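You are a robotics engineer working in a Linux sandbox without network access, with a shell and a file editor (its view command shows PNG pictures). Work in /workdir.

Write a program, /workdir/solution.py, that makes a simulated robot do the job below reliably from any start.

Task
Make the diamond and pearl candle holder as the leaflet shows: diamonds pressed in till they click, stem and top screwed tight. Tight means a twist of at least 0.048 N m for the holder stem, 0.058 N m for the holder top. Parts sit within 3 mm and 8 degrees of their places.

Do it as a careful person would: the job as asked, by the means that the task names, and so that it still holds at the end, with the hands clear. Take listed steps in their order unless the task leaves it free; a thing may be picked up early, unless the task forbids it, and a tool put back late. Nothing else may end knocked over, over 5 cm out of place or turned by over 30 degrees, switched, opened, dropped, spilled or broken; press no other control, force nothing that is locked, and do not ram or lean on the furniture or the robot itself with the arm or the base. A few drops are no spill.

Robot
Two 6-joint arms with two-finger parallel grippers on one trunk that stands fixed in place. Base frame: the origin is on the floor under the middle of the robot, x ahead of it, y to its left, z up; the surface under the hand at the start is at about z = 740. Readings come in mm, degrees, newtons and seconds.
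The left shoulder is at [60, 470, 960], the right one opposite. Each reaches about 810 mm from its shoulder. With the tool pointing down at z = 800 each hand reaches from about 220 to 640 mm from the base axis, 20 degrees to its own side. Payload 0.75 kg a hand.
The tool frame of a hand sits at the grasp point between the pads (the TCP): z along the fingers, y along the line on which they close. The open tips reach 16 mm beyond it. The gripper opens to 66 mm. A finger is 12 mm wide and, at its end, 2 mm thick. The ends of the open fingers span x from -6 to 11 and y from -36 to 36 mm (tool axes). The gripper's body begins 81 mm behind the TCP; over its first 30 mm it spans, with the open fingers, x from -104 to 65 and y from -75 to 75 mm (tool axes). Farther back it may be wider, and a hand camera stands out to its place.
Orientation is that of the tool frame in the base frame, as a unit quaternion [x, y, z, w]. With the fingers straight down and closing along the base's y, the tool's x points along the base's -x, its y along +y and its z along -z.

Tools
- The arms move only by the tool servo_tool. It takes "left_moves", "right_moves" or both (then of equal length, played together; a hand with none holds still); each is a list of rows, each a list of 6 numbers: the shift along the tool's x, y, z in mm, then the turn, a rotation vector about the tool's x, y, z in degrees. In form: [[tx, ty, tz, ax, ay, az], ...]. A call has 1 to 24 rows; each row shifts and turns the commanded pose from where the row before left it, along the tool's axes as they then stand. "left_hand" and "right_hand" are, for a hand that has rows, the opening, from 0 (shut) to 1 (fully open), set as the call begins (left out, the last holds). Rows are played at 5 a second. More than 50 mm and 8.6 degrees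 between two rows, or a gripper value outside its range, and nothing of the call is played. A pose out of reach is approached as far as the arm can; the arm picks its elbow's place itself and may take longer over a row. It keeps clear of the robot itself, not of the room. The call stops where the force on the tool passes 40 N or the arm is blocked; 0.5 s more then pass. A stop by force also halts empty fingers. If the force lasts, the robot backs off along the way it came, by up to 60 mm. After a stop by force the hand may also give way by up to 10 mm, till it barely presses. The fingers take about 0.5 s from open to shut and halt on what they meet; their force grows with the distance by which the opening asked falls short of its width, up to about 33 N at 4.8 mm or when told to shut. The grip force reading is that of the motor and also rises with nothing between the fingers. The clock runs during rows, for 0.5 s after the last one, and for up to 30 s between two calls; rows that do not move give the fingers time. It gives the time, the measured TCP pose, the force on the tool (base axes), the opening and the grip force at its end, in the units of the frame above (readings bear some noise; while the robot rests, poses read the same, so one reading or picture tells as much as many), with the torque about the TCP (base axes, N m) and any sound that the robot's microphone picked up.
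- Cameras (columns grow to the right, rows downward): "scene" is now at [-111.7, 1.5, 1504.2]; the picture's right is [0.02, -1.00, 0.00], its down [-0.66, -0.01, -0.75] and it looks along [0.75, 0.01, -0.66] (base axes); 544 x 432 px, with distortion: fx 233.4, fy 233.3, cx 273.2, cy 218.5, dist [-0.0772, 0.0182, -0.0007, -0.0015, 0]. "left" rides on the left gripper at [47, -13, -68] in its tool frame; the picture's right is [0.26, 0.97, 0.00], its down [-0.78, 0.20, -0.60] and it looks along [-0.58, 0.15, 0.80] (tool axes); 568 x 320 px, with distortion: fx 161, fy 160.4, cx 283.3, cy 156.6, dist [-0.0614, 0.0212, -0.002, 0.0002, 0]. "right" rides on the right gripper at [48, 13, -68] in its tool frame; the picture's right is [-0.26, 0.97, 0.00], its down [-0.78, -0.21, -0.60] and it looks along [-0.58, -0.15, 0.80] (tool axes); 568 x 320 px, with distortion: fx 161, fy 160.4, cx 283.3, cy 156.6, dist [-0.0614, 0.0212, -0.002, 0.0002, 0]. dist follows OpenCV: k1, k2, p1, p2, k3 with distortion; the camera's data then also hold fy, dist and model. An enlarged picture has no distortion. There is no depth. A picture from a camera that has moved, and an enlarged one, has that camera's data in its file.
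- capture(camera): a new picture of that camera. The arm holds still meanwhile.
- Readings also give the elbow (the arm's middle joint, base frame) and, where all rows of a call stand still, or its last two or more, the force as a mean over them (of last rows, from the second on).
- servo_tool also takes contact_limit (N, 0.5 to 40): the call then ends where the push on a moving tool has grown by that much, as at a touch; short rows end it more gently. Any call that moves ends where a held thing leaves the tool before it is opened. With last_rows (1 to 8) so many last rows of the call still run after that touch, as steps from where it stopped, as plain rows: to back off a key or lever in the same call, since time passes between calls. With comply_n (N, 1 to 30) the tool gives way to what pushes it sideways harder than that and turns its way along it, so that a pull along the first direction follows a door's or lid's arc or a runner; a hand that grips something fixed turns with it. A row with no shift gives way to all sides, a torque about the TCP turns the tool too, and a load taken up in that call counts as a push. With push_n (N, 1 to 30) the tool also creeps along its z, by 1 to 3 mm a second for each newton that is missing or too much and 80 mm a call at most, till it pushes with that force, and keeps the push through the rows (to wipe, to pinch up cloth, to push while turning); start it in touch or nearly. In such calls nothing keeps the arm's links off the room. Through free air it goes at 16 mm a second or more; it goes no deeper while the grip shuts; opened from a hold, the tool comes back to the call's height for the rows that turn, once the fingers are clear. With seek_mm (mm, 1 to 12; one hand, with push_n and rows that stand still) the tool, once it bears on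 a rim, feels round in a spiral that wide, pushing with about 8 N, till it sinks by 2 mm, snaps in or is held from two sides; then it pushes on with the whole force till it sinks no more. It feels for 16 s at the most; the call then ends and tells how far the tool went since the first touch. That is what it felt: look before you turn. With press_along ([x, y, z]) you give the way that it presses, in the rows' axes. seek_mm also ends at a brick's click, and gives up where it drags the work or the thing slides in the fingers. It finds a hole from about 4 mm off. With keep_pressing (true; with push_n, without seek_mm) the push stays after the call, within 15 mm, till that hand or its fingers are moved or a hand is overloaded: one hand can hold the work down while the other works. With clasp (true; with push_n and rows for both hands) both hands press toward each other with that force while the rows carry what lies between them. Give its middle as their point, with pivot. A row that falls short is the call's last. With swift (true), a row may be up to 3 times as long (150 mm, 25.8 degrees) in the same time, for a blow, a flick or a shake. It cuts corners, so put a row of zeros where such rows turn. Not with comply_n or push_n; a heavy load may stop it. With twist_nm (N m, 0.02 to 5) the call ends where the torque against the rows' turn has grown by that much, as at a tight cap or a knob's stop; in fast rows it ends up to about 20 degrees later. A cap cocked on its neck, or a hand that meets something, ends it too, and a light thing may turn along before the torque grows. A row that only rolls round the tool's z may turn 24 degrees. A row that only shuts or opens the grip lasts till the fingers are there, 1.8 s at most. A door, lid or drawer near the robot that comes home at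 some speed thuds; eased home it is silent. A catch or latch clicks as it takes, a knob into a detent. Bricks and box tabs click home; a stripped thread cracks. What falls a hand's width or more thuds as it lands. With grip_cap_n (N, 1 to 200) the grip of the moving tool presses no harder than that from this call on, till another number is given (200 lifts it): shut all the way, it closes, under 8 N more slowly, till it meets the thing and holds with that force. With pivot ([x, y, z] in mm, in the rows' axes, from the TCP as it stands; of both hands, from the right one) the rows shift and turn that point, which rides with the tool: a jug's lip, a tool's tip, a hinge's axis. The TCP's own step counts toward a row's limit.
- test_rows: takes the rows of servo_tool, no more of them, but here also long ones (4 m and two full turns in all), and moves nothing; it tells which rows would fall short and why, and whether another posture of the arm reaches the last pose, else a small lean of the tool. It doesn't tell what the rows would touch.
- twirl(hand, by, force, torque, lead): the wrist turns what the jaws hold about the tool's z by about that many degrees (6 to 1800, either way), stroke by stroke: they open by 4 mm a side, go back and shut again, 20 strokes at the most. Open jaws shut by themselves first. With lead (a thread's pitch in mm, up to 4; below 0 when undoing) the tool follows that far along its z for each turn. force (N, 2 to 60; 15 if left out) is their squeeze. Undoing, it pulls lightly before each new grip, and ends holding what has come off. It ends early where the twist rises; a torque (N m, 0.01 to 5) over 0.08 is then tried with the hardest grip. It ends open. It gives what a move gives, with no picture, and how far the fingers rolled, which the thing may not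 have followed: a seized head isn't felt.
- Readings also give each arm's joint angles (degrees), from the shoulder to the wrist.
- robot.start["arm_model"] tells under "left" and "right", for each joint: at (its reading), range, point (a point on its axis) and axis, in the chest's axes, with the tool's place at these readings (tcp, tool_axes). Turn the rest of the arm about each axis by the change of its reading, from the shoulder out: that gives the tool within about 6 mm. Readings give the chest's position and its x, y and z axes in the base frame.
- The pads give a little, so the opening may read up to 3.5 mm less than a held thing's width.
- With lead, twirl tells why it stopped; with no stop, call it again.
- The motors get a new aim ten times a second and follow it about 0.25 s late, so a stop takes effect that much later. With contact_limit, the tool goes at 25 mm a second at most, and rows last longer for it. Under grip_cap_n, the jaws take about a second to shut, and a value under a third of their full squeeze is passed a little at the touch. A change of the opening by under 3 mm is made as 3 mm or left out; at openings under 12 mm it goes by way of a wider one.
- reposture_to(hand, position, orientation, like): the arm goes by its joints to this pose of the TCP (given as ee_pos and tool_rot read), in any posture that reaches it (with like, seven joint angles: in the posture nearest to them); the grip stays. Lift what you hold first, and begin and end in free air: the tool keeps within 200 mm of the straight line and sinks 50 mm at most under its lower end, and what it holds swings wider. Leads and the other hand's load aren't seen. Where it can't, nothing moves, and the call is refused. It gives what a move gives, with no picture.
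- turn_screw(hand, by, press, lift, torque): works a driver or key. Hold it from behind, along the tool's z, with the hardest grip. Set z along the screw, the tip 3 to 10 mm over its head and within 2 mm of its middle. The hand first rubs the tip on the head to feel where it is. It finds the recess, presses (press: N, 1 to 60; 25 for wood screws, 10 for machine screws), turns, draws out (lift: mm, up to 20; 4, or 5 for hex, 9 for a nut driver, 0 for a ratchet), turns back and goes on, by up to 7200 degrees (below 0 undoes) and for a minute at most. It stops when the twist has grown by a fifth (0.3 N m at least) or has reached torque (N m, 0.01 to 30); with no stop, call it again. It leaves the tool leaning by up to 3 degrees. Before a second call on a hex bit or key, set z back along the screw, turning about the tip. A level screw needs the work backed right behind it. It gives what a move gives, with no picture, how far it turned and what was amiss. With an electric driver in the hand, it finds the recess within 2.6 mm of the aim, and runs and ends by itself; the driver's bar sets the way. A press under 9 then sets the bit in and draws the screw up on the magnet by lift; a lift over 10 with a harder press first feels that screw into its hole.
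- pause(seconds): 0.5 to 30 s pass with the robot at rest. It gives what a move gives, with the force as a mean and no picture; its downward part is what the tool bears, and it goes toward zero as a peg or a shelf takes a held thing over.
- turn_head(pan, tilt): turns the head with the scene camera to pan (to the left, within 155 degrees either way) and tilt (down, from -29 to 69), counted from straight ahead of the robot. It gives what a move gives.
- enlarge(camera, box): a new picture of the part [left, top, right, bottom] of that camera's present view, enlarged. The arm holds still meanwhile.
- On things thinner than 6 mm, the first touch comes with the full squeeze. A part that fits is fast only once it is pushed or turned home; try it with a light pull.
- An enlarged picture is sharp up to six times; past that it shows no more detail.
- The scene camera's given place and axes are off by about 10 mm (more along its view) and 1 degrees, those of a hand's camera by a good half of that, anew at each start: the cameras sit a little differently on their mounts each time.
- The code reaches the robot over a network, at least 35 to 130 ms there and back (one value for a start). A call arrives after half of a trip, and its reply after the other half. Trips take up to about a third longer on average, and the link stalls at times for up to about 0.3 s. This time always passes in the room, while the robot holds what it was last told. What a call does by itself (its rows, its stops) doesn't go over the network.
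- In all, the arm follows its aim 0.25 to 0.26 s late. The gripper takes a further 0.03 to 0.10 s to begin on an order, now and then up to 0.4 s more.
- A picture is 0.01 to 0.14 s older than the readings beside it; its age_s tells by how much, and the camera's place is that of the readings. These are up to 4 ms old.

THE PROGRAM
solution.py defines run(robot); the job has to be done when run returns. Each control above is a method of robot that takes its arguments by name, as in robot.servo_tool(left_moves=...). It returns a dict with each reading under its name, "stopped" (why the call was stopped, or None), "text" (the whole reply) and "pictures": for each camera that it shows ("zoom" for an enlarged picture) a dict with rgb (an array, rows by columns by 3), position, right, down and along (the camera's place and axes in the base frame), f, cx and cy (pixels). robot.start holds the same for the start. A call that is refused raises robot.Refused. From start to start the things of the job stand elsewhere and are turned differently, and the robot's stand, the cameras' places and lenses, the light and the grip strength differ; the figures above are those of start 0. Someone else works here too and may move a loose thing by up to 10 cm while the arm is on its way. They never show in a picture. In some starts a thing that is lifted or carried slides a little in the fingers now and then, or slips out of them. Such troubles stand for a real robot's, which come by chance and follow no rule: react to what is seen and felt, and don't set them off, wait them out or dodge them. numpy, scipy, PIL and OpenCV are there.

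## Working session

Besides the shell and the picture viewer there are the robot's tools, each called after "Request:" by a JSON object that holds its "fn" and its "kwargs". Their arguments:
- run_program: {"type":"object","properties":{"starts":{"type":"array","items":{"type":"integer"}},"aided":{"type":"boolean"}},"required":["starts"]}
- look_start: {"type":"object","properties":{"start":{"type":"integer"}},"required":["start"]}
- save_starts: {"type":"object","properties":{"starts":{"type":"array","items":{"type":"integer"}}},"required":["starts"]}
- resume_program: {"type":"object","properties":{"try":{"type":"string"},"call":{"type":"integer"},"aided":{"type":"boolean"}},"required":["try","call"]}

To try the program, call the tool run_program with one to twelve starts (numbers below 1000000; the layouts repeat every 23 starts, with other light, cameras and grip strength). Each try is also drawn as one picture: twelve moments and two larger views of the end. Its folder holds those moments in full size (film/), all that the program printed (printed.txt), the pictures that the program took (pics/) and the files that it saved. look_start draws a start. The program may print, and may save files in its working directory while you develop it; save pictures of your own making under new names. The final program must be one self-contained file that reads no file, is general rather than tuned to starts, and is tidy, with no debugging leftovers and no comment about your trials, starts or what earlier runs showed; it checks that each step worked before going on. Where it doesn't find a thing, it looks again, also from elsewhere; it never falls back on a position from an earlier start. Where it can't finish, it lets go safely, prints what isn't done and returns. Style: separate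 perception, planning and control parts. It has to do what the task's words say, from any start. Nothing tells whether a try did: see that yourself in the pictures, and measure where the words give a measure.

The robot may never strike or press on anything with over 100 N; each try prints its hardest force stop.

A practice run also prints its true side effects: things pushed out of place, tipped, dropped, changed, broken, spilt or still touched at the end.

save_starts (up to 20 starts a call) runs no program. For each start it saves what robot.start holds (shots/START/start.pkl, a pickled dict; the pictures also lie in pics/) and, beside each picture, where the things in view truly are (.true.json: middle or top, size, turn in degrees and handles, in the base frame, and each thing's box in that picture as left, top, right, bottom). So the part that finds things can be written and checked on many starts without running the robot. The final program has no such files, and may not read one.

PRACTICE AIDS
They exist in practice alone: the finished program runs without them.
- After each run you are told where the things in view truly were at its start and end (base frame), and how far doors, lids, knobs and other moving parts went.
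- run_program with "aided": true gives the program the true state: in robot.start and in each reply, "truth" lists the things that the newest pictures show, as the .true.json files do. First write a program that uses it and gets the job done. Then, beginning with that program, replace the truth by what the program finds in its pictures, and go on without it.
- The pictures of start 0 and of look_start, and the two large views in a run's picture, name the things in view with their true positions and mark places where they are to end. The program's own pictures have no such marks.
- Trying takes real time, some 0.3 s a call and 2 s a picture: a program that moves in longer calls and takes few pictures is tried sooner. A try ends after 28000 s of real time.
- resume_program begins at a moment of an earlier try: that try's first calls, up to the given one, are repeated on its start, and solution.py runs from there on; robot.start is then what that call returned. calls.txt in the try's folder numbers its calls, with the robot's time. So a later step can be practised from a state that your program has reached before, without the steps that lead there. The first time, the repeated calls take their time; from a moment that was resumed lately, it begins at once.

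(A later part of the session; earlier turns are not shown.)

```bash
cd /workdir; cat src/00_head.py src/10_geometry.py src/15_hand.py src/20_vision.py
```

```text
"""Assembles the diamond and pearl candle holder."""

import math
from dataclasses import dataclass, field
from functools import cached_property, lru_cache

import cv2
import numpy as np
from scipy.spatial.transform import Rotation

TABLE = 740.0
CHEST = 960.0
SIDES = ("left", "right")


# ======================================================================================
# Geometry
# ======================================================================================

X, Y, Z = np.eye(3)
DOWNWARD = np.diag([-1.0, 1.0, -1.0])  # the tool pointing down, its camera on the robot's side


def unit(v):
    v = np.asarray(v, float)
    return v / np.maximum(np.linalg.norm(v, axis=-1, keepdims=True), 1e-12)


def rotation(vector):
    """Rotation matrix of a rotation vector in degrees."""
    return cv2.Rodrigues(np.radians(np.asarray(vector, float)))[0]


def rotation_vector(matrix):
    """Rotation vector in degrees of a rotation matrix."""
    return Rotation.from_matrix(matrix).as_rotvec(degrees=True)


def angle_between(a, b):
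    return math.degrees(math.acos(np.clip(unit(a) @ unit(b), -1, 1)))


def wrap(angle, period=360.0):
    return (angle + period / 2) % period - period / 2


def heading(azimuth, tilt=90.0):
    """Unit vector that leans from the vertical by `tilt` toward `azimuth`."""
    a, t = math.radians(azimuth), math.radians(tilt)
    return np.array([math.cos(a) * math.sin(t), math.sin(a) * math.sin(t), math.cos(t)])


def azimuth_of(v):
    return math.degrees(math.atan2(v[1], v[0]))


def pose(orientation=None, position=(0, 0, 0)):
    T = np.eye(4)
    if orientation is not None:
        T[:3, :3] = orientation
    T[:3, 3] = position
    return T


def inverse(T):
    return pose(T[:3, :3].T, -T[:3, :3].T @ T[:3, 3])


def transform(T, points):
    return np.asarray(points, float) @ T[:3, :3].T + T[:3, 3]


def shifted(T, shift):
    return pose(T[:3, :3], T[:3, 3] + shift)


def turn_onto(a, b):
    """The shortest rotation that takes direction a to direction b."""
    axis = np.cross(a, b)
    if np.linalg.norm(axis) < 1e-9:
        axis = np.cross(a, X if abs(a[0]) < 0.9 else Y)
    return rotation(unit(axis) * angle_between(a, b))


def axis_pose(position, axis=Z):
    """Pose of a body of revolution."""
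    return pose(turn_onto(Z, axis), position)


def flat_pose(x, y, yaw):
    """Pose of a thing whose origin lies on the table."""
    return pose(rotation([0, 0, yaw]), (x, y, TABLE))


def blend(A, B, share):
    turn = rotation_vector(A[:3, :3].T @ B[:3, :3])
    return pose(A[:3, :3] @ rotation(turn * share), A[:3, 3] + (B[:3, 3] - A[:3, 3]) * share)


def circle(radius, height=0.0, count=32, centre=(0.0, 0.0)):
    a = np.arange(count) * 2 * np.pi / count
    return np.c_[centre[0] + radius * np.cos(a), centre[1] + radius * np.sin(a), np.full(count, height)]


def lathe(profile, count=32, centre=(0.0, 0.0)):
    """Corner points of a convex body of revolution given as (radius, height) pairs."""
    return np.vstack([circle(r, h, count, centre) for r, h in profile])


def box(xs, ys, zs):
    return np.array([[x, y, z] for x in xs for y in ys for z in zs], float)


def read_pose(reply, side):
    return pose(Rotation.from_quat(reply[side + "_tool_rot"]).as_matrix(), reply[side + "_ee_pos"])


class Kinematics:
    """A six-joint arm with a spherical wrist; joint angles in degrees."""

    JOINTS = [0, 1, 3, 4, 5, 6]

    def __init__(self, model, chest):
        point = np.array(model["point"])[self.JOINTS] + chest
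        axis = np.array(model["axis"])[self.JOINTS]
        at = np.array(model["at"])[self.JOINTS]
        self.limits = np.array(model["range"])[self.JOINTS]
        self.shoulder = point[1]
        upper, fore = point[2] - point[1], point[4] - point[2]
        hand = np.array(model["tcp"]) + chest - point[4]
        self.upper, self.fore, self.hand = (float(np.linalg.norm(v)) for v in (upper, fore, hand))
        self.bend = at[2] - angle_between(upper, fore)
        self.signs = np.sign([axis[0] @ Z, 1, 1, axis[3] @ fore, 1, axis[5] @ hand])

    def chain(self, q):
        """Elbow, wrist and tool pose."""
        a = q * self.signs
        waist = rotation([0, 0, a[0]])
        elbow = self.shoulder + self.upper * heading(a[0], a[1] + self.bend)
        wrist = elbow + self.fore * heading(a[0], a[1] + a[2])
        R = waist @ rotation([0, a[1] + a[2], 0]) @ rotation([0, 0, a[3]])
        R = R @ rotation([0, a[4], 0]) @ rotation([0, 0, a[5]])
        return elbow, wrist, pose(R, wrist + self.hand * R[:, 2])

    def forward(self, q):
        return self.chain(q)[2]

    def stretch(self, T):
        """Distance from the shoulder to the wrist."""
        return float(np.linalg.norm(T[:3, 3] - self.hand * T[:3, 2] - self.shoulder))

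    def solve(self, T, near=None):
        """Joint angles for a tool pose, or None. Of the two wrist postures the one closer to `near`."""
        w = T[:3, 3] - self.hand * T[:3, 2] - self.shoulder
        d = float(np.linalg.norm(w))
        if not 150 < d < self.upper + self.fore - 0.5:
            return None
        at_shoulder = math.degrees(math.acos((d * d + self.upper**2 - self.fore**2) / (2 * d * self.upper)))
        at_wrist = math.degrees(math.acos((d * d + self.fore**2 - self.upper**2) / (2 * d * self.fore)))
        waist, slope = azimuth_of(w), math.degrees(math.acos(w[2] / d))
        lift, fore = slope - at_shoulder - self.bend, slope + at_wrist
        M = (rotation([0, 0, waist]) @ rotation([0, fore, 0])).T @ T[:3, :3]
        pitch = math.degrees(math.acos(np.clip(M[2, 2], -1, 1)))
        roll, spin = azimuth_of(M[:2, 2]), azimuth_of((-M[2, 0], M[2, 1]))
        options = [
            np.array([waist, lift, fore - lift, wrap(roll + flip), sign * pitch, wrap(spin + flip)]) * self.signs
            for sign, flip in ((1, 0), (-1, 180))
        ]
        return min(options, key=lambda q: abs(q[3] - (0 if near is None else near[3])))

    def margin(self, q):
        """Degrees left to the nearest joint limit."""
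        return float(np.minimum(q - self.limits[:, 0], self.limits[:, 1] - q).min())

    def torques(self, q, force, point):
        """Torques in N m with which the joints exert a force at a point that rides with the tool."""
        local = transform(inverse(self.forward(q)), point)
        moved = np.array([transform(self.forward(q + 0.01 * e), local) for e in np.eye(6)])
        return np.degrees((moved - point) @ force / 0.01) / 1000

    def loads(self, q):
        """Rough gravity torques on the joints, N m."""
        elbow, wrist, T = self.chain(q)
        out = heading(q[0] * self.signs[0])
        hand = 0.55 * wrist + 0.45 * T[:3, 3]
        masses = [(0.8, (self.shoulder + elbow) / 2), (0.9, (elbow + wrist) / 2), (0.9, hand)]
        moment = np.cross(hand - wrist, -Z) * 0.9
        fore = unit(wrist - elbow)
        pitch_axis = rotation(fore * q[3] * self.signs[3]) @ np.cross(Z, out)
        return 0.0098 * np.array([
            0,
            sum(m * (c - self.shoulder) @ out for m, c in masses),
            sum(m * (c - elbow) @ out for m, c in masses[1:]),
            moment @ fore * self.signs[3],
            moment @ pitch_axis,
            0,
        ])
# ======================================================================================
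# The hand's own shape, in its tool frame
# ======================================================================================

OPENING = 66.0
TIP = 15.7
PAD_MIDDLE = 3.5
# Cross sections of a finger: z, its span in x, and its span outward from half the opening.
FINGER = np.array([
    (-81.0, -22.0, 22.0, 6.0, 28.0),
    (-60.0, -28.0, 28.0, 6.0, 30.0),
    (-45.0, -23.0, 24.0, 6.0, 27.0),
    (-22.0, -14.3, 16.3, 3.8, 18.3),
    (TIP, -0.75, 9.2, -0.1, 1.65),
])


def finger_section(z):
    return [np.interp(z, FINGER[:, 0], FINGER[:, k]) for k in (1, 2, 3, 4)]


def finger_distance(points, gap):
    """Approximate signed distance of points from the nearer finger."""
    x, y, z = points[..., 0], np.abs(points[..., 1]) - gap / 2, points[..., 2]
    low, high, inner, outer = finger_section(z)
    excess = np.stack([0.95 * np.maximum(low - x, x - high), np.maximum(inner - y, 0.94 * (y - outer)),
                       np.maximum(z - TIP, FINGER[0, 0] - z)])
    return np.linalg.norm(np.maximum(excess, 0), axis=0) + np.minimum(excess.max(0), 0)


def finger_ends(gap):
    """The two fingers' wedge-shaped ends as convex solids."""
    end = np.vstack([box(s[1:3], s[3:5] + gap / 2, s[:1]) for s in FINGER[-2:]])
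    return [end, end * [1, -1, 1]]


@lru_cache(maxsize=64)
def hand_spheres(side, gap):
    """Spheres (x, y, z, radius) that stand for the hand in collision tests."""
    points = []
    for z in (TIP, 12, 8, 4, 0, -5, -10, -16, -23, -30, -40, -50, -60, -70):
        low, high, inner, outer = finger_section(z)
        points.append(box(np.linspace(low, high, 3 if z > -20 else 4), (gap / 2 + inner, gap / 2 + outer), (z,)))
    finger = np.vstack(points)
    groups = [
        (np.vstack([finger, finger * [1, -1, 1]]), 0.0),
        (box((-12, 12), (-62, -31, 0, 31, 62), (-98,)), 19.0),
        (box((56,), (-15 if side == "left" else 15,), (-82,)), 22.0),
        (box((-80, -50), (0,), (-114,)), 32.0),
        (box((0,), (0,), (-135, -170, -205)), 48.0),
    ]
    return np.vstack([np.c_[p, np.full(len(p), r)] for p, r in groups])


# ======================================================================================
# Perception: pictures and the fitting of shapes to their edges
# ======================================================================================


class View:
    """One picture with its lens and the pose `T` of its camera (x right, y down, z ahead)."""

    def __init__(self, picture, camera, tool=None, joints=None, gap=None):
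        self.camera, self.tool, self.joints, self.gap = camera, tool, joints, gap
        self.rgb = np.asarray(picture["rgb"])
        self.height, self.width = self.rgb.shape[:2]
        self.focal = np.array([picture["f"], picture.get("fy", picture["f"])], float)
        self.centre = np.array([picture["cx"], picture["cy"]], float)
        self.distortion = np.array(picture.get("dist", np.zeros(5)), float)
        axes = np.array([picture["right"], picture["down"], picture["along"]], float).T
        self.stated = pose(Rotation.from_matrix(axes).as_matrix(), picture["position"])
        self.T = self.stated
        self.turn = np.eye(4)  # of the picture's axes from the camera's, where it has been redrawn
        self.hand = None

    @cached_property
    def gray(self):
        return cv2.cvtColor(self.rgb, cv2.COLOR_RGB2GRAY).astype(np.float32)

    @cached_property
    def gradient(self):
        smooth = cv2.GaussianBlur(self.gray, (0, 0), 0.9)
        return np.dstack([cv2.Sobel(smooth, cv2.CV_32F, *d, scale=1 / 8) for d in ((1, 0), (0, 1))])

    @cached_property
    def grain(self):
        """Size of the gradients that noise alone makes."""
        return max(float(np.percentile(np.linalg.norm(self.gradient, axis=2), 35)), 0.25)

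    @property
    def eye(self):
        return self.T[:3, 3]

    def project(self, points, T=None):
        T = self.T if T is None else T
        v = (np.asarray(points, float) - T[:3, 3]) @ T[:3, :3]
        depth = np.maximum(v[..., 2], 1.0)
        x, y = np.clip(v[..., 0] / depth, -3, 3), np.clip(v[..., 1] / depth, -3, 3)
        k1, k2, p1, p2, _ = self.distortion
        r = x * x + y * y
        k = 1 + k1 * r + k2 * r * r
        u = x * k + 2 * p1 * x * y + p2 * (r + 2 * x * x)
        w = y * k + p1 * (r + 2 * y * y) + 2 * p2 * x * y
        return np.stack([u, w], -1) * self.focal + self.centre

    def ray(self, pixel):
        """Direction in the base frame of a pixel of an enlarged picture."""
        flat = (np.asarray(pixel, float) - self.centre) / self.focal
        return unit(np.concatenate([flat, np.ones_like(flat[..., :1])], -1) @ self.T[:3, :3].T)

    def on_plane(self, pixel, height):
        ray = self.ray(pixel)
        return self.eye + ray * ((height - self.eye[2]) / ray[..., 2])[..., None]

    def scale(self, point):
        """Pixels per millimetre at a point."""
        return self.focal[0] / max((point - self.eye) @ self.T[:3, 2], 1.0)

    def contains(self, pixels, border=3):
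        u, v = pixels[..., 0], pixels[..., 1]
        return (u >= border) & (v >= border) & (u < self.width - border) & (v < self.height - border)

    def covered(self, points, margin=1.0, behind=True):
        """Which points the camera's own hand hides; with `behind`, also those that have it as backdrop."""
        if self.hand is None:
            return np.zeros(len(points), bool)
        eye, ends = transform(inverse(self.hand), self.eye), transform(inverse(self.hand), points)
        length = np.linalg.norm(ends - eye, axis=1)
        reach = np.full(len(ends), 125.0) if behind else np.minimum(length - 2 * margin - 1, 125.0)
        along = 25 + (reach[:, None] - 25) * np.linspace(0, 1, 40)
        samples = eye + unit(ends - eye)[:, None] * along[..., None]
        return finger_distance(samples, self.gap).min(1) < margin


def sample(image, pixels):
    """Image values at an array of fractional pixel positions."""
    flat = pixels.reshape(-1, pixels.shape[-2], 2).astype(np.float32)
    parts = [cv2.remap(image, flat[i:i + 30000], None, cv2.INTER_LINEAR) for i in range(0, len(flat), 30000)]
    return np.concatenate(parts).reshape(pixels.shape[:-1] + image.shape[2:])


@dataclass
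class Rim:
    """A circular edge about a body's z axis, seen from above (`face` 1), below (-1) or both (0)."""

    radius: float
    height: float
    face: int = 0
    centre: tuple = (0.0, 0.0)
    contrast: int = 0


@dataclass
class Shape:
    """What a thing looks like: the outline of some convex solids and some rims inside it."""

    solids: list
    rims: list = field(default_factory=list)
    contrast: int = 0  # 1 where the outside is known to be the brighter side, -1 the darker
    spacing: float = 1.2

    def contour(self, view, T):
        """Edge points in the body's frame, their pixels, outward normals in the picture and contrasts."""
        eye = transform(inverse(T), view.eye)
        ahead = unit(-eye)
        plane = turn_onto(Z, ahead)[:, :2]

        def flatten(points):
            d = points - eye
            return 1000 * (d @ plane) / np.maximum(d @ ahead, 1.0)[:, None]

        hulls = []
        for corners in self.solids:
            flat = flatten(corners)
            order = cv2.convexHull(flat.astype(np.float32), returnPoints=False)[:, 0]
            hulls.append((corners[order], flat[order]))
        points, tangents, contrast = [], [], []
        for i, (corners, _) in enumerate(hulls):
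            sides = np.roll(corners, -1, 0) - corners
            ends = np.cumsum(np.linalg.norm(sides, axis=1))
            at = np.arange(self.spacing / 2, ends[-1], self.spacing)
            k = np.searchsorted(ends, at)
            P = corners[k] + sides[k] - unit(sides[k]) * (ends[k] - at)[:, None]
            keep = np.ones(len(P), bool)
            for j, (_, flat) in enumerate(hulls):
                if j != i:
                    keep &= ~inside_convex(flat, flatten(P))
            points.append(P[keep])
            tangents.append(unit(sides[k])[keep])
            contrast.append(np.full(keep.sum(), self.contrast))
        for rim in self.rims:
            above = 1 if eye[2] > rim.height else -1
            if rim.face * above >= 0:
                P = circle(rim.radius, rim.height, int(2 * np.pi * rim.radius / self.spacing), rim.centre)
                points.append(P)
                tangents.append(-above * unit(np.cross(Z, P - [*rim.centre, rim.height])))
                contrast.append(np.full(len(P), rim.contrast))
        points, tangents, contrast = np.vstack(points), np.vstack(tangents), np.concatenate(contrast)
        pixels = view.project(transform(T, points))
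        along = unit(view.project(transform(T, points + 0.1 * tangents)) - pixels)
        return Contour(points, pixels, np.c_[along[:, 1], -along[:, 0]], contrast)


def inside_convex(polygon, points):
    sides = np.roll(polygon, -1, 0) - polygon
    d = points[:, None] - polygon
    return (sides[:, 0] * d[..., 1] - sides[:, 1] * d[..., 0] > 0).all(1)


@dataclass
class Contour:
    points: np.ndarray
    pixels: np.ndarray
    normals: np.ndarray
    contrast: np.ndarray

    def __len__(self):
        return len(self.points)

    def where(self, keep):
        return Contour(self.points[keep], self.pixels[keep], self.normals[keep], self.contrast[keep])


def visible_contour(view, shape, T, hidden=None):
    contour = shape.contour(view, T)
    points = transform(T, contour.points)
    keep = view.contains(contour.pixels) & ~(hidden or View.covered)(view, points)
    return contour.where(keep)


def edge_strength(view, pixels, normals, contrast):
    """How clearly the picture changes across the given normals, in units of its grain."""
    g = sample(view.gradient, pixels)
    across = g[..., 0] * normals[..., 0] + g[..., 1] * normals[..., 1]
    along = g[..., 0] * normals[..., 1] - g[..., 1] * normals[..., 0]
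    across = np.where(contrast == 0, np.abs(across), across * contrast)
    return np.maximum(across - 1.2 * np.abs(along), 0) / view.grain


def saturate(strength, half=4.0):
    return strength**2 / (strength**2 + half**2)


def nearest_edges(view, contour, reach):
    """For each contour point the distance in pixels to the likeliest edge, and a weight for it."""
    step = max(0.5, reach / 24)
    offsets = np.arange(-reach - step, reach + 1.5 * step, step)
    pixels = contour.pixels[:, None] + offsets[:, None] * contour.normals[:, None]
    s = edge_strength(view, pixels, contour.normals[:, None], contour.contrast[:, None])
    s *= view.contains(pixels, 2)
    low, mid, high = s[:, :-2], s[:, 1:-1], s[:, 2:]
    merit = np.log1p(mid / 2) * ((mid >= low) & (mid > high)) * np.exp(-0.7 * (offsets[1:-1] / reach) ** 2)
    k, i = merit.argmax(1), np.arange(len(s))
    a, b, c = low[i, k], mid[i, k], high[i, k]
    distance = offsets[k + 1] + step * np.clip(0.5 * (a - c) / np.minimum(a - 2 * b + c, -1e-6), -1, 1)
    return distance, saturate(b) * (merit[i, k] > 0)


def nudged(T, step):
    """A pose turned about its origin (degrees, base axes) and shifted."""
    return pose(rotation(step[:3]) @ T[:3, :3], T[:3, 3] + step[3:])


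def difference(T, origin):
    """The step that `nudged` needs to take `origin` to `T`."""
    return np.r_[rotation_vector(T[:3, :3] @ origin[:3, :3].T), T[:3, 3] - origin[:3, 3]]


@dataclass
class Fit:
    T: np.ndarray
    support: float  # share of the visible contour that lies on an edge
    information: np.ndarray
    count: int


LOOSE = (5, 5, 5, 20, 20, 20)


def fit_shape(views, shape, T, doubt, reaches=(3, 2, 1.2, 0.8), hidden=None, prior=None):
    """Moves a shape onto the edges in some views.

    `doubt` tells how far it may stray from `prior` (or `T`): a covariance, or the spreads of three angles
    and three distances, in base axes. `reaches` are the search distances, in mm, of the successive rounds.
    """
    prior = T if prior is None else prior
    doubt = np.asarray(doubt, float)
    stiffness = np.linalg.inv(doubt if doubt.ndim == 2 else np.diag(doubt**2))
    for reach in reaches:
        found = [edge_equations(view, shape, T, reach, hidden) for view in views]
        if not any(found):
            return Fit(T, 0.0, np.zeros((6, 6)), 0)
        J, gap, clarity, tolerance, precision = map(np.concatenate, zip(*filter(None, found)))
        offset, step = difference(T, prior), np.zeros(6)
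        for widen in (3, 2, 1.4, 1, 1):
            w = clarity * precision / (1 + ((gap - J @ step) / (widen * tolerance)) ** 2) ** 2
            information = (J.T * w) @ J
            step = np.linalg.solve(information + stiffness, (J.T * w) @ gap - stiffness @ offset)
        T = nudged(T, step)
    return Fit(T, float(np.mean(clarity * (np.abs(gap - J @ step) < 1.5 * tolerance))), information, len(gap))


def edge_equations(view, shape, T, reach, hidden):
    """For each contour point: how it moves with the pose, how far its edge lies, and what that is worth."""
    contour = visible_contour(view, shape, T, hidden)
    if len(contour) < 6:
        return None
    points = transform(T, contour.points)
    scale = view.scale(points.mean(0))
    gap, clarity = nearest_edges(view, contour, max(reach * scale, 2.0))
    slope = np.stack([((view.project(points + 0.05 * e) - contour.pixels) * contour.normals).sum(1) / 0.05
                      for e in (X, Y, Z)], 1)
    J = np.c_[np.radians(np.cross(points - T[:3, 3], slope)), slope]
    tolerance = max(reach * scale / 3, 0.6)
    precision = 1 / max(0.25 * scale, 0.5, tolerance) ** 2
    return J, gap, clarity, np.full(len(gap), tolerance), np.full(len(gap), precision)


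def locate(view, shape, T, doubt, finest, hidden=None):
    """Like `fit_shape` for a pose that is only roughly known: tries several starts and keeps the best."""
    values, vectors = np.linalg.eigh(doubt[3:, 3:])
    spread = math.sqrt(values.sum())
    starts = [np.zeros(6)]
    if spread > 3 * finest:
        for k in (1, 2):
            step = doubt[:, 3:] @ vectors[:, k] / math.sqrt(values[k])
            starts += [step * share for share in (-1.5, -0.7, 0.7, 1.5)]
    reaches = [finest * k for k in (16, 10, 6, 3.5) if finest * k < 4 * spread] + [2 * finest, 1.3 * finest, finest]
    fits = [fit_shape([view], shape, nudged(T, step), 9 * doubt, reaches, hidden, T) for step in starts]
    return max(fits, key=lambda fit: fit.support * min(fit.count, 60))
```

```bash
cd /workdir; cat src/22_parts.py src/25_calibration.py src/30_survey.py src/40_routes.py
```

```text
# ======================================================================================
# The things of the job
# ======================================================================================


@dataclass(eq=False)
class Stand:
    name: str
    half: tuple

    @cached_property
    def shape(self):
        x, y, z = self.half
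        return Shape([box((-x, x), (-y, y), (0, 2 * z))], contrast=1, spacing=4.0)


DIAMOND_STAND = Stand("diamond stand", (84.65, 79.65, 7.5))
PEARL_STAND = Stand("pearl stand", (99.6, 99.6, 6.0))
STANDS = (DIAMOND_STAND, PEARL_STAND)


# ======================================================================================
# Perception: where the hands and cameras truly are
# ======================================================================================


@dataclass
class Unknown:
    value: np.ndarray
    spread: np.ndarray

    def __post_init__(self):
        self.value, self.spread = np.array(self.value, float), np.array(self.spread, float)
        self.mean = self.value.copy()


@dataclass
class Sighting:
    view: View
    mark: object  # the key of a landmark, or None for the camera's own hand
    seen: np.ndarray  # its pose in the camera's frame
    root: np.ndarray  # square root of the information
    slopes: dict = None


class Calibration:
    """Finds the joints' offsets and the cameras' mounts from sightings of fingers and landmarks."""

    JOINT_SPREAD = (1.5, 0.6, 0.6, 4.0, 2.0, 4.0)
    BEND_SPREAD = (1e-3, 0.02, 0.04, 0.2, 0.2, 1e-3)
    VIEW_NOISE = (0.1,) * 3 + (0.25,) * 3

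    def __init__(self, start):
        self.kinematics, self.mounts, self.sightings = {}, {}, []
        self.unknowns = {("mount", "scene"): Unknown(np.zeros(6), (1.2,) * 3 + (12.0,) * 3)}
        for side in SIDES:
            self.kinematics[side] = Kinematics(start["arm_model"][side], np.array([0, 0, CHEST]))
            self.mounts[side] = inverse(read_pose(start, side)) @ View(start["pictures"][side], side).stated
            self.unknowns["offsets", side] = Unknown(np.zeros(6), self.JOINT_SPREAD)
            self.unknowns["bend", side] = Unknown(np.zeros(6), self.BEND_SPREAD)
            self.unknowns["mount", side] = Unknown(np.zeros(6), (0.7,) * 3 + (6.0,) * 3)
        self.solve()

    def joint_errors(self, side, q):
        """True joint angles less their readings."""
        bend = self.unknowns["bend", side].value
        return self.unknowns["offsets", side].value + bend * self.kinematics[side].loads(q)

    def true_pose(self, side, T, q):
        k = self.kinematics[side]
        return k.forward(q + self.joint_errors(side, q)) @ inverse(k.forward(q)) @ T

    def mount(self, camera):
        """Pose of a hand's camera in the tool frame; for the scene camera, relative to its stated pose."""
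        step = self.unknowns["mount", camera].value
        return self.mounts.get(camera, np.eye(4)) @ pose(rotation(step[:3]), step[3:])

    def place(self, view):
        """Gives a view the best known poses of its camera and hand."""
        if view.camera == "scene":
            view.T = view.stated @ self.mount("scene") @ view.turn
        else:
            tool = pose(view.stated[:3, :3] @ self.mounts[view.camera][:3, :3].T, view.tool)
            view.hand = self.true_pose(view.camera, tool, view.joints)
            view.T = view.hand @ self.mount(view.camera)
        return view

    def add_landmark(self, T, spread=(30.0, 30.0, 10.0)):
        """Registers a thing that stands flat on the table and returns its key."""
        mark = ("landmark", len(self.unknowns))
        self.unknowns[mark] = Unknown((T[0, 3], T[1, 3], azimuth_of(T[:3, 0])), spread)
        self.solve(0)
        return mark

    def landmark(self, mark):
        return flat_pose(*self.unknowns[mark].value)

    def sighting(self, view, mark, T, root=np.eye(6)):
        sighting = Sighting(view, mark, inverse(view.T) @ T, root, {})
        keys = [(kind, view.camera) for kind in (("mount", "offsets", "bend") if mark else ("mount",))] + [mark]
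        level = self.residual(sighting)
        for key in filter(self.unknowns.__contains__, keys):
            value, columns = self.unknowns[key].value, []
            for i in range(len(value)):
                value[i] += 0.01
                columns.append((self.residual(sighting) - level) / 0.01)
                value[i] -= 0.01
            sighting.slopes[key] = np.array(columns).T
        self.place(view)
        return sighting

    def residual(self, sighting):
        view = self.place(sighting.view)
        expected = self.landmark(sighting.mark) if sighting.mark else view.hand
        return sighting.root @ difference(view.T @ sighting.seen, expected)

    def jacobian(self, sighting):
        J = np.zeros((6, len(self.covariance)))
        for key, slope in sighting.slopes.items():
            J[:, self.slots[key]] = slope
        return J

    def view_noise(self, view, T):
        """Covariance that a thing's seen pose owes to the camera's unsteadiness."""
        lever = np.eye(6)
        lever[3:, :3] = np.radians(np.cross(np.eye(3), T[:3, 3] - view.eye)).T
        return lever @ np.diag(np.square(self.VIEW_NOISE)) @ lever.T

    def doubt(self, view, mark):
        """Covariance of where a landmark, or the hand, will appear to be in a view."""
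        T = self.landmark(mark) if mark else view.hand
        J = self.jacobian(self.sighting(view, mark, T))
        return J @ self.covariance @ J.T + self.view_noise(view, T)

    def add(self, view, mark, fit):
        noise = self.view_noise(view, fit.T) * (1.0 if mark else 0.25)
        information = fit.information @ np.linalg.inv(np.eye(6) + noise @ fit.information)
        values, vectors = np.linalg.eigh((information + information.T) / 2)
        root = np.sqrt(np.maximum(values, 0))[:, None] * vectors.T
        self.sightings.append(self.sighting(view, mark, fit.T, root))
        self.solve()

    def solve(self, rounds=3):
        ends = np.cumsum([len(u.value) for u in self.unknowns.values()])
        self.slots = {key: slice(end - len(u.value), end) for (key, u), end in zip(self.unknowns.items(), ends)}
        spread = np.concatenate([u.spread for u in self.unknowns.values()])
        self.covariance = np.diag(spread**2)
        for k in range(max(rounds, 1)):
            normal = np.diag(spread**-2)
            pull = normal @ np.concatenate([u.mean - u.value for u in self.unknowns.values()])
            for sighting in self.sightings:
                J, r = self.jacobian(sighting), self.residual(sighting)
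                fresh = k == 0 and rounds > 0 and sighting is self.sightings[-1]
                weight = 1.0 if fresh else 1 / (1 + r @ r / 25)
                normal += weight * J.T @ J
                pull -= weight * J.T @ r
            self.covariance = np.linalg.inv(normal)
            for key, unknown in self.unknowns.items():
                unknown.value += (self.covariance @ pull)[self.slots[key]]
# ======================================================================================
# Perception: the whole table, from the head's camera
# ======================================================================================

WORK_AREA = ((240.0, 800.0), (-590.0, 590.0))
TILES = [box((x - 140, x + 140), (y - 155, y + 155), (TABLE + 10,)) for x in (350, 610) for y in (420, 140, -140, -420)]
MAP_SCALE = 1.25  # pixels per millimetre of the table


def overhead(whole, tiles):
    """Joins the head camera's pictures into one that looks straight down from the same eye."""
    (near, far), (right, left) = WORK_AREA
    x, y, z = whole.eye
    rows, columns = int((far - near) * MAP_SCALE), int((left - right) * MAP_SCALE)
    view = View({"rgb": np.zeros((rows, columns, 3), np.uint8), "position": whole.eye, "right": -Y, "down": -X,
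                 "along": -Z, "f": (z - TABLE) * MAP_SCALE, "cx": (left - y) * MAP_SCALE,
                 "cy": (far - x) * MAP_SCALE}, "scene")
    view.stated, view.turn = whole.stated, inverse(whole.T) @ view.T
    points = view.on_plane(np.dstack(np.meshgrid(np.arange(columns), np.arange(rows))), TABLE).astype(np.float32)
    base = sample(whole.rgb, whole.project(points)).astype(np.float32)
    total, weight = 1e-3 * base, np.full((rows, columns, 1), 1e-3, np.float32)
    for tile in tiles:
        pixels = tile.project(points)
        border = np.minimum(pixels - 2, [tile.width - 3, tile.height - 3] - pixels).min(2)
        inside = border > 0
        colours = sample(tile.rgb, pixels)[inside].astype(np.float32)
        share = np.minimum(border[inside], 40)[:, None] ** 2 / 400
        total[inside] += share * colours * np.median(base[inside] / np.maximum(colours, 1), 0)
        weight[inside] += share
    view.rgb = np.clip(total / weight, 0, 255).astype(np.uint8)
    return view


def blobs(mask, least):
    """The pixels (column, row) of each connected part of a mask that has at least so many, largest first."""
    count, labels, stats, _ = cv2.connectedComponentsWithStats(mask.astype(np.uint8))
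    found = []
    for k in sorted(range(1, count), key=lambda k: -stats[k, 4]):
        left, top, width, height, area = stats[k]
        if area >= least:
            found.append(np.argwhere(labels[top:top + height, left:left + width] == k)[:, ::-1] + [left, top])
    return found


def disc(radius):
    size = 2 * int(round(radius)) + 1
    return cv2.getStructuringElement(cv2.MORPH_ELLIPSE, (size, size))


def opened(mask, radius):
    return cv2.morphologyEx(mask.astype(np.uint8), cv2.MORPH_OPEN, disc(radius)) > 0


def closed(mask, radius):
    return cv2.morphologyEx(mask.astype(np.uint8), cv2.MORPH_CLOSE, disc(radius)) > 0


def find_stands(view):
    """The fits of the two dark stands, by kind, as far as they are seen."""
    found = {}
    for darkness in (0.42, 0.33, 0.52):
        for pixels in blobs(opened(view.gray < darkness * np.median(view.gray), 6), 12000 * MAP_SCALE**2):
            centre, _, angle = cv2.minAreaRect(view.on_plane(pixels, TABLE + 7)[:, :2].astype(np.float32))
            options = [(fit_shape([view], kind.shape, flat_pose(*centre, angle + turn), (1.5, 1.5, 5, 15, 15, 15),
                                  (10, 6, 4, 2.5, 1.5)), kind) for kind in STANDS for turn in (0, 90)]
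            fit, kind = max(options, key=lambda option: option[0].support - abs(option[0].T[2, 3] - TABLE) / 150)
            if fit.support > (found[kind].support if kind in found else 0.5):
                found[kind] = fit
        if len(found) == len(STANDS):
            break
    return found


def balanced(view):
    """The picture in units of the table's colour, smoothed a little."""
    rgb = cv2.GaussianBlur(view.rgb, (0, 0), 0.8).astype(np.float32)
    return rgb / np.median(rgb[::4, ::4].reshape(-1, 3), 0)


def find_leaflet(view):
    """The pose of the middle of the leaflet's lower edge, x pointing behind it, and half its width; or None."""
    red, green, blue = cv2.split(balanced(view))
    for pixels in blobs(opened(closed((red > 1.05) & (red > 1.07 * blue), 6), 12), 2500 * MAP_SCALE**2):
        if pixels[:, 1].min() < 10:
            corners = view.on_plane(cv2.convexHull(pixels.astype(np.int32))[:, 0], TABLE)
            tilts = np.arange(-40, 40, 0.5)
            depths = corners @ np.array([heading(tilt) for tilt in tilts]).T
            k = np.argmin(corners.mean(0) @ np.array([heading(tilt) for tilt in tilts]).T - depths.min(0))
            ahead, across = heading(tilts[k]), corners @ heading(tilts[k] + 90)
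            middle = ahead * depths[:, k].min() + heading(tilts[k] + 90) * (across.min() + across.max()) / 2
            return flat_pose(*middle[:2], tilts[k]), np.ptp(across) / 2
    return None
# ======================================================================================
# Planning: free space and routes
# ======================================================================================


@dataclass
class Solid:
    """A box, or with `round` a cylinder about its z axis, given by half its sizes and a padding."""

    T: np.ndarray
    half: tuple
    round: bool = False
    padding: float = 0.0

    def distance(self, points):
        local = np.abs((points - self.T[:3, 3]) @ self.T[:3, :3])
        if self.round:
            excess = np.stack([np.hypot(local[:, 0], local[:, 1]) - self.half[0], local[:, 2] - self.half[2]])
        else:
            excess = (local - self.half).T
        return np.sqrt((np.maximum(excess, 0) ** 2).sum(0)) + np.minimum(excess.max(0), 0) - self.padding


ROBOT_PLATE = Solid(pose(position=(0, 0, TABLE)), (195, 900, 105))


def clearance(spheres, T, solids):
    """How far spheres that ride with the pose T are from the table and from some solids."""
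    centres, radii = transform(T, spheres[:, :3]), spheres[:, 3]
    least = float((centres[:, 2] - radii).min()) - TABLE
    for solid in solids:
        if np.linalg.norm(solid.T[:3, 3] - T[:3, 3]) - np.linalg.norm(solid.half) - solid.padding < 260 + least:
            least = min(least, float((solid.distance(centres) - radii).min()))
    return least


def posture(kinematics, T, stretch=580.0):
    """Joint angles for a pose, if they are well away from the limits and from a straight wrist or elbow."""
    q = kinematics.solve(T) if kinematics.stretch(T) < stretch else None
    if q is None or q[4] < 18 or abs(q[3]) > 115 or kinematics.margin(q) < 6:
        return None
    return q


def raised(kinematics, q, height):
    """The posture with the tool at least that high, drawn in toward the shoulder if need be."""
    T = kinematics.forward(q)
    if T[2, 3] >= height:
        return q
    inward = unit((kinematics.shoulder - T[:3, 3]) * [1, 1, 0])
    for drawn in range(0, 200, 15):
        above = posture(kinematics, shifted(T, Z * (height - T[2, 3]) + inward * drawn))
        if above is not None and np.abs(above - q).max() < 90:
            return above
    return q - [0, math.degrees((height - T[2, 3]) / 500), 0, 0, 0, 0]


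def joint_path(kinematics, corners, step=40.0, turn=7.5):
    """Joint angles, one for each row, through some postures."""
    path = []
    for a, b in zip(corners, corners[1:]):
        poses = [kinematics.forward(a + (b - a) * s) for s in np.linspace(0, 1, 7)]
        moves = [difference(B, A) for A, B in zip(poses, poses[1:])]
        count = math.ceil(6 * max(max(np.linalg.norm(m[3:]) / step, np.linalg.norm(m[:3]) / turn) for m in moves))
        path += [a + (b - a) * k / count for k in range(1, count + 1)]
    return path


def plan_route(kinematics, start, goal, spheres, solids, margin=22.0):
    """The shortest of a few routes that keeps its distance, or failing that the safest of them."""
    ends = [kinematics.forward(q) for q in (start, goal)]
    rooms = [clearance(spheres, T, solids) for T in ends]

    def shortfall(q):
        T = kinematics.forward(q)
        wanted = min([margin] + [room - 1.5 + 0.2 * np.linalg.norm(T[:3, 3] - end[:3, 3]) for room, end in zip(rooms, ends)])
        return wanted - clearance(spheres, T, solids)

    options = []
    for height in (0, 70, 100, 130, 165, 200, 250):
        corners = [start] + [raised(kinematics, q, TABLE + height) for q in (start, goal)] + [goal]
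        worst = max(map(shortfall, joint_path(kinematics, corners, 15.0, 7.5)), default=0.0)
        options.append((max(worst, 0.0) + height / 1000, corners))
        if worst <= 0:
            break
    return joint_path(kinematics, min(options, key=lambda option: option[0])[1])


def tool_orientations(tilts, step):
    """Orientations with the tool pointing down or leaning by the given angles, in all directions and spins."""
    return [turn_onto(-Z, -heading(lean, tilt)) @ rotation([0, 0, spin]) @ DOWNWARD
            for tilt in tilts for lean in (range(0, 360, 45) if tilt else [0]) for spin in range(0, 360, step)]


VIEW_ORIENTATIONS = tool_orientations((0, 15, 30, 45), 20)
# Directions in the tool frame in which the hand's camera sees past or between the open fingers.
SIGHT_LINES = unit([(-0.18, 0, 1), (-0.42, 0, 1), (-0.72, 0, 1)])


def viewpoints(arm, point, distance, solids, cost, room=14.0, lines=SIGHT_LINES):
    """Postures that have a point at that distance from the hand's camera, with the directions of view.

    They come in the order of `cost`, a function of the posture and the direction.
    """
    eye, options = arm.calibration.mount(arm.side)[:3, 3], []
    for line in lines:
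        aim = (eye + line * distance) * [1, 0, 1]
        for R in VIEW_ORIENTATIONS:
            T, direction = pose(R, point - R @ aim), R @ unit(aim - eye)
            if direction[2] < -0.45 and T[2, 3] > TABLE + TIP + room:
                q = posture(arm.kinematics, T)
                if q is not None:
                    options.append((cost(q, direction), T, q, direction))
    for _, T, q, direction in sorted(options, key=lambda option: option[0]):
        if clearance(hand_spheres(arm.side, OPENING), T, solids) > room:
            yield q, direction


def effort(a, b):
    """A measure, in degrees, of how far apart two postures are."""
    return float(np.linalg.norm((a - b) * [1.5, 1.5, 1.2, 0.7, 0.7, 0.5]))
```

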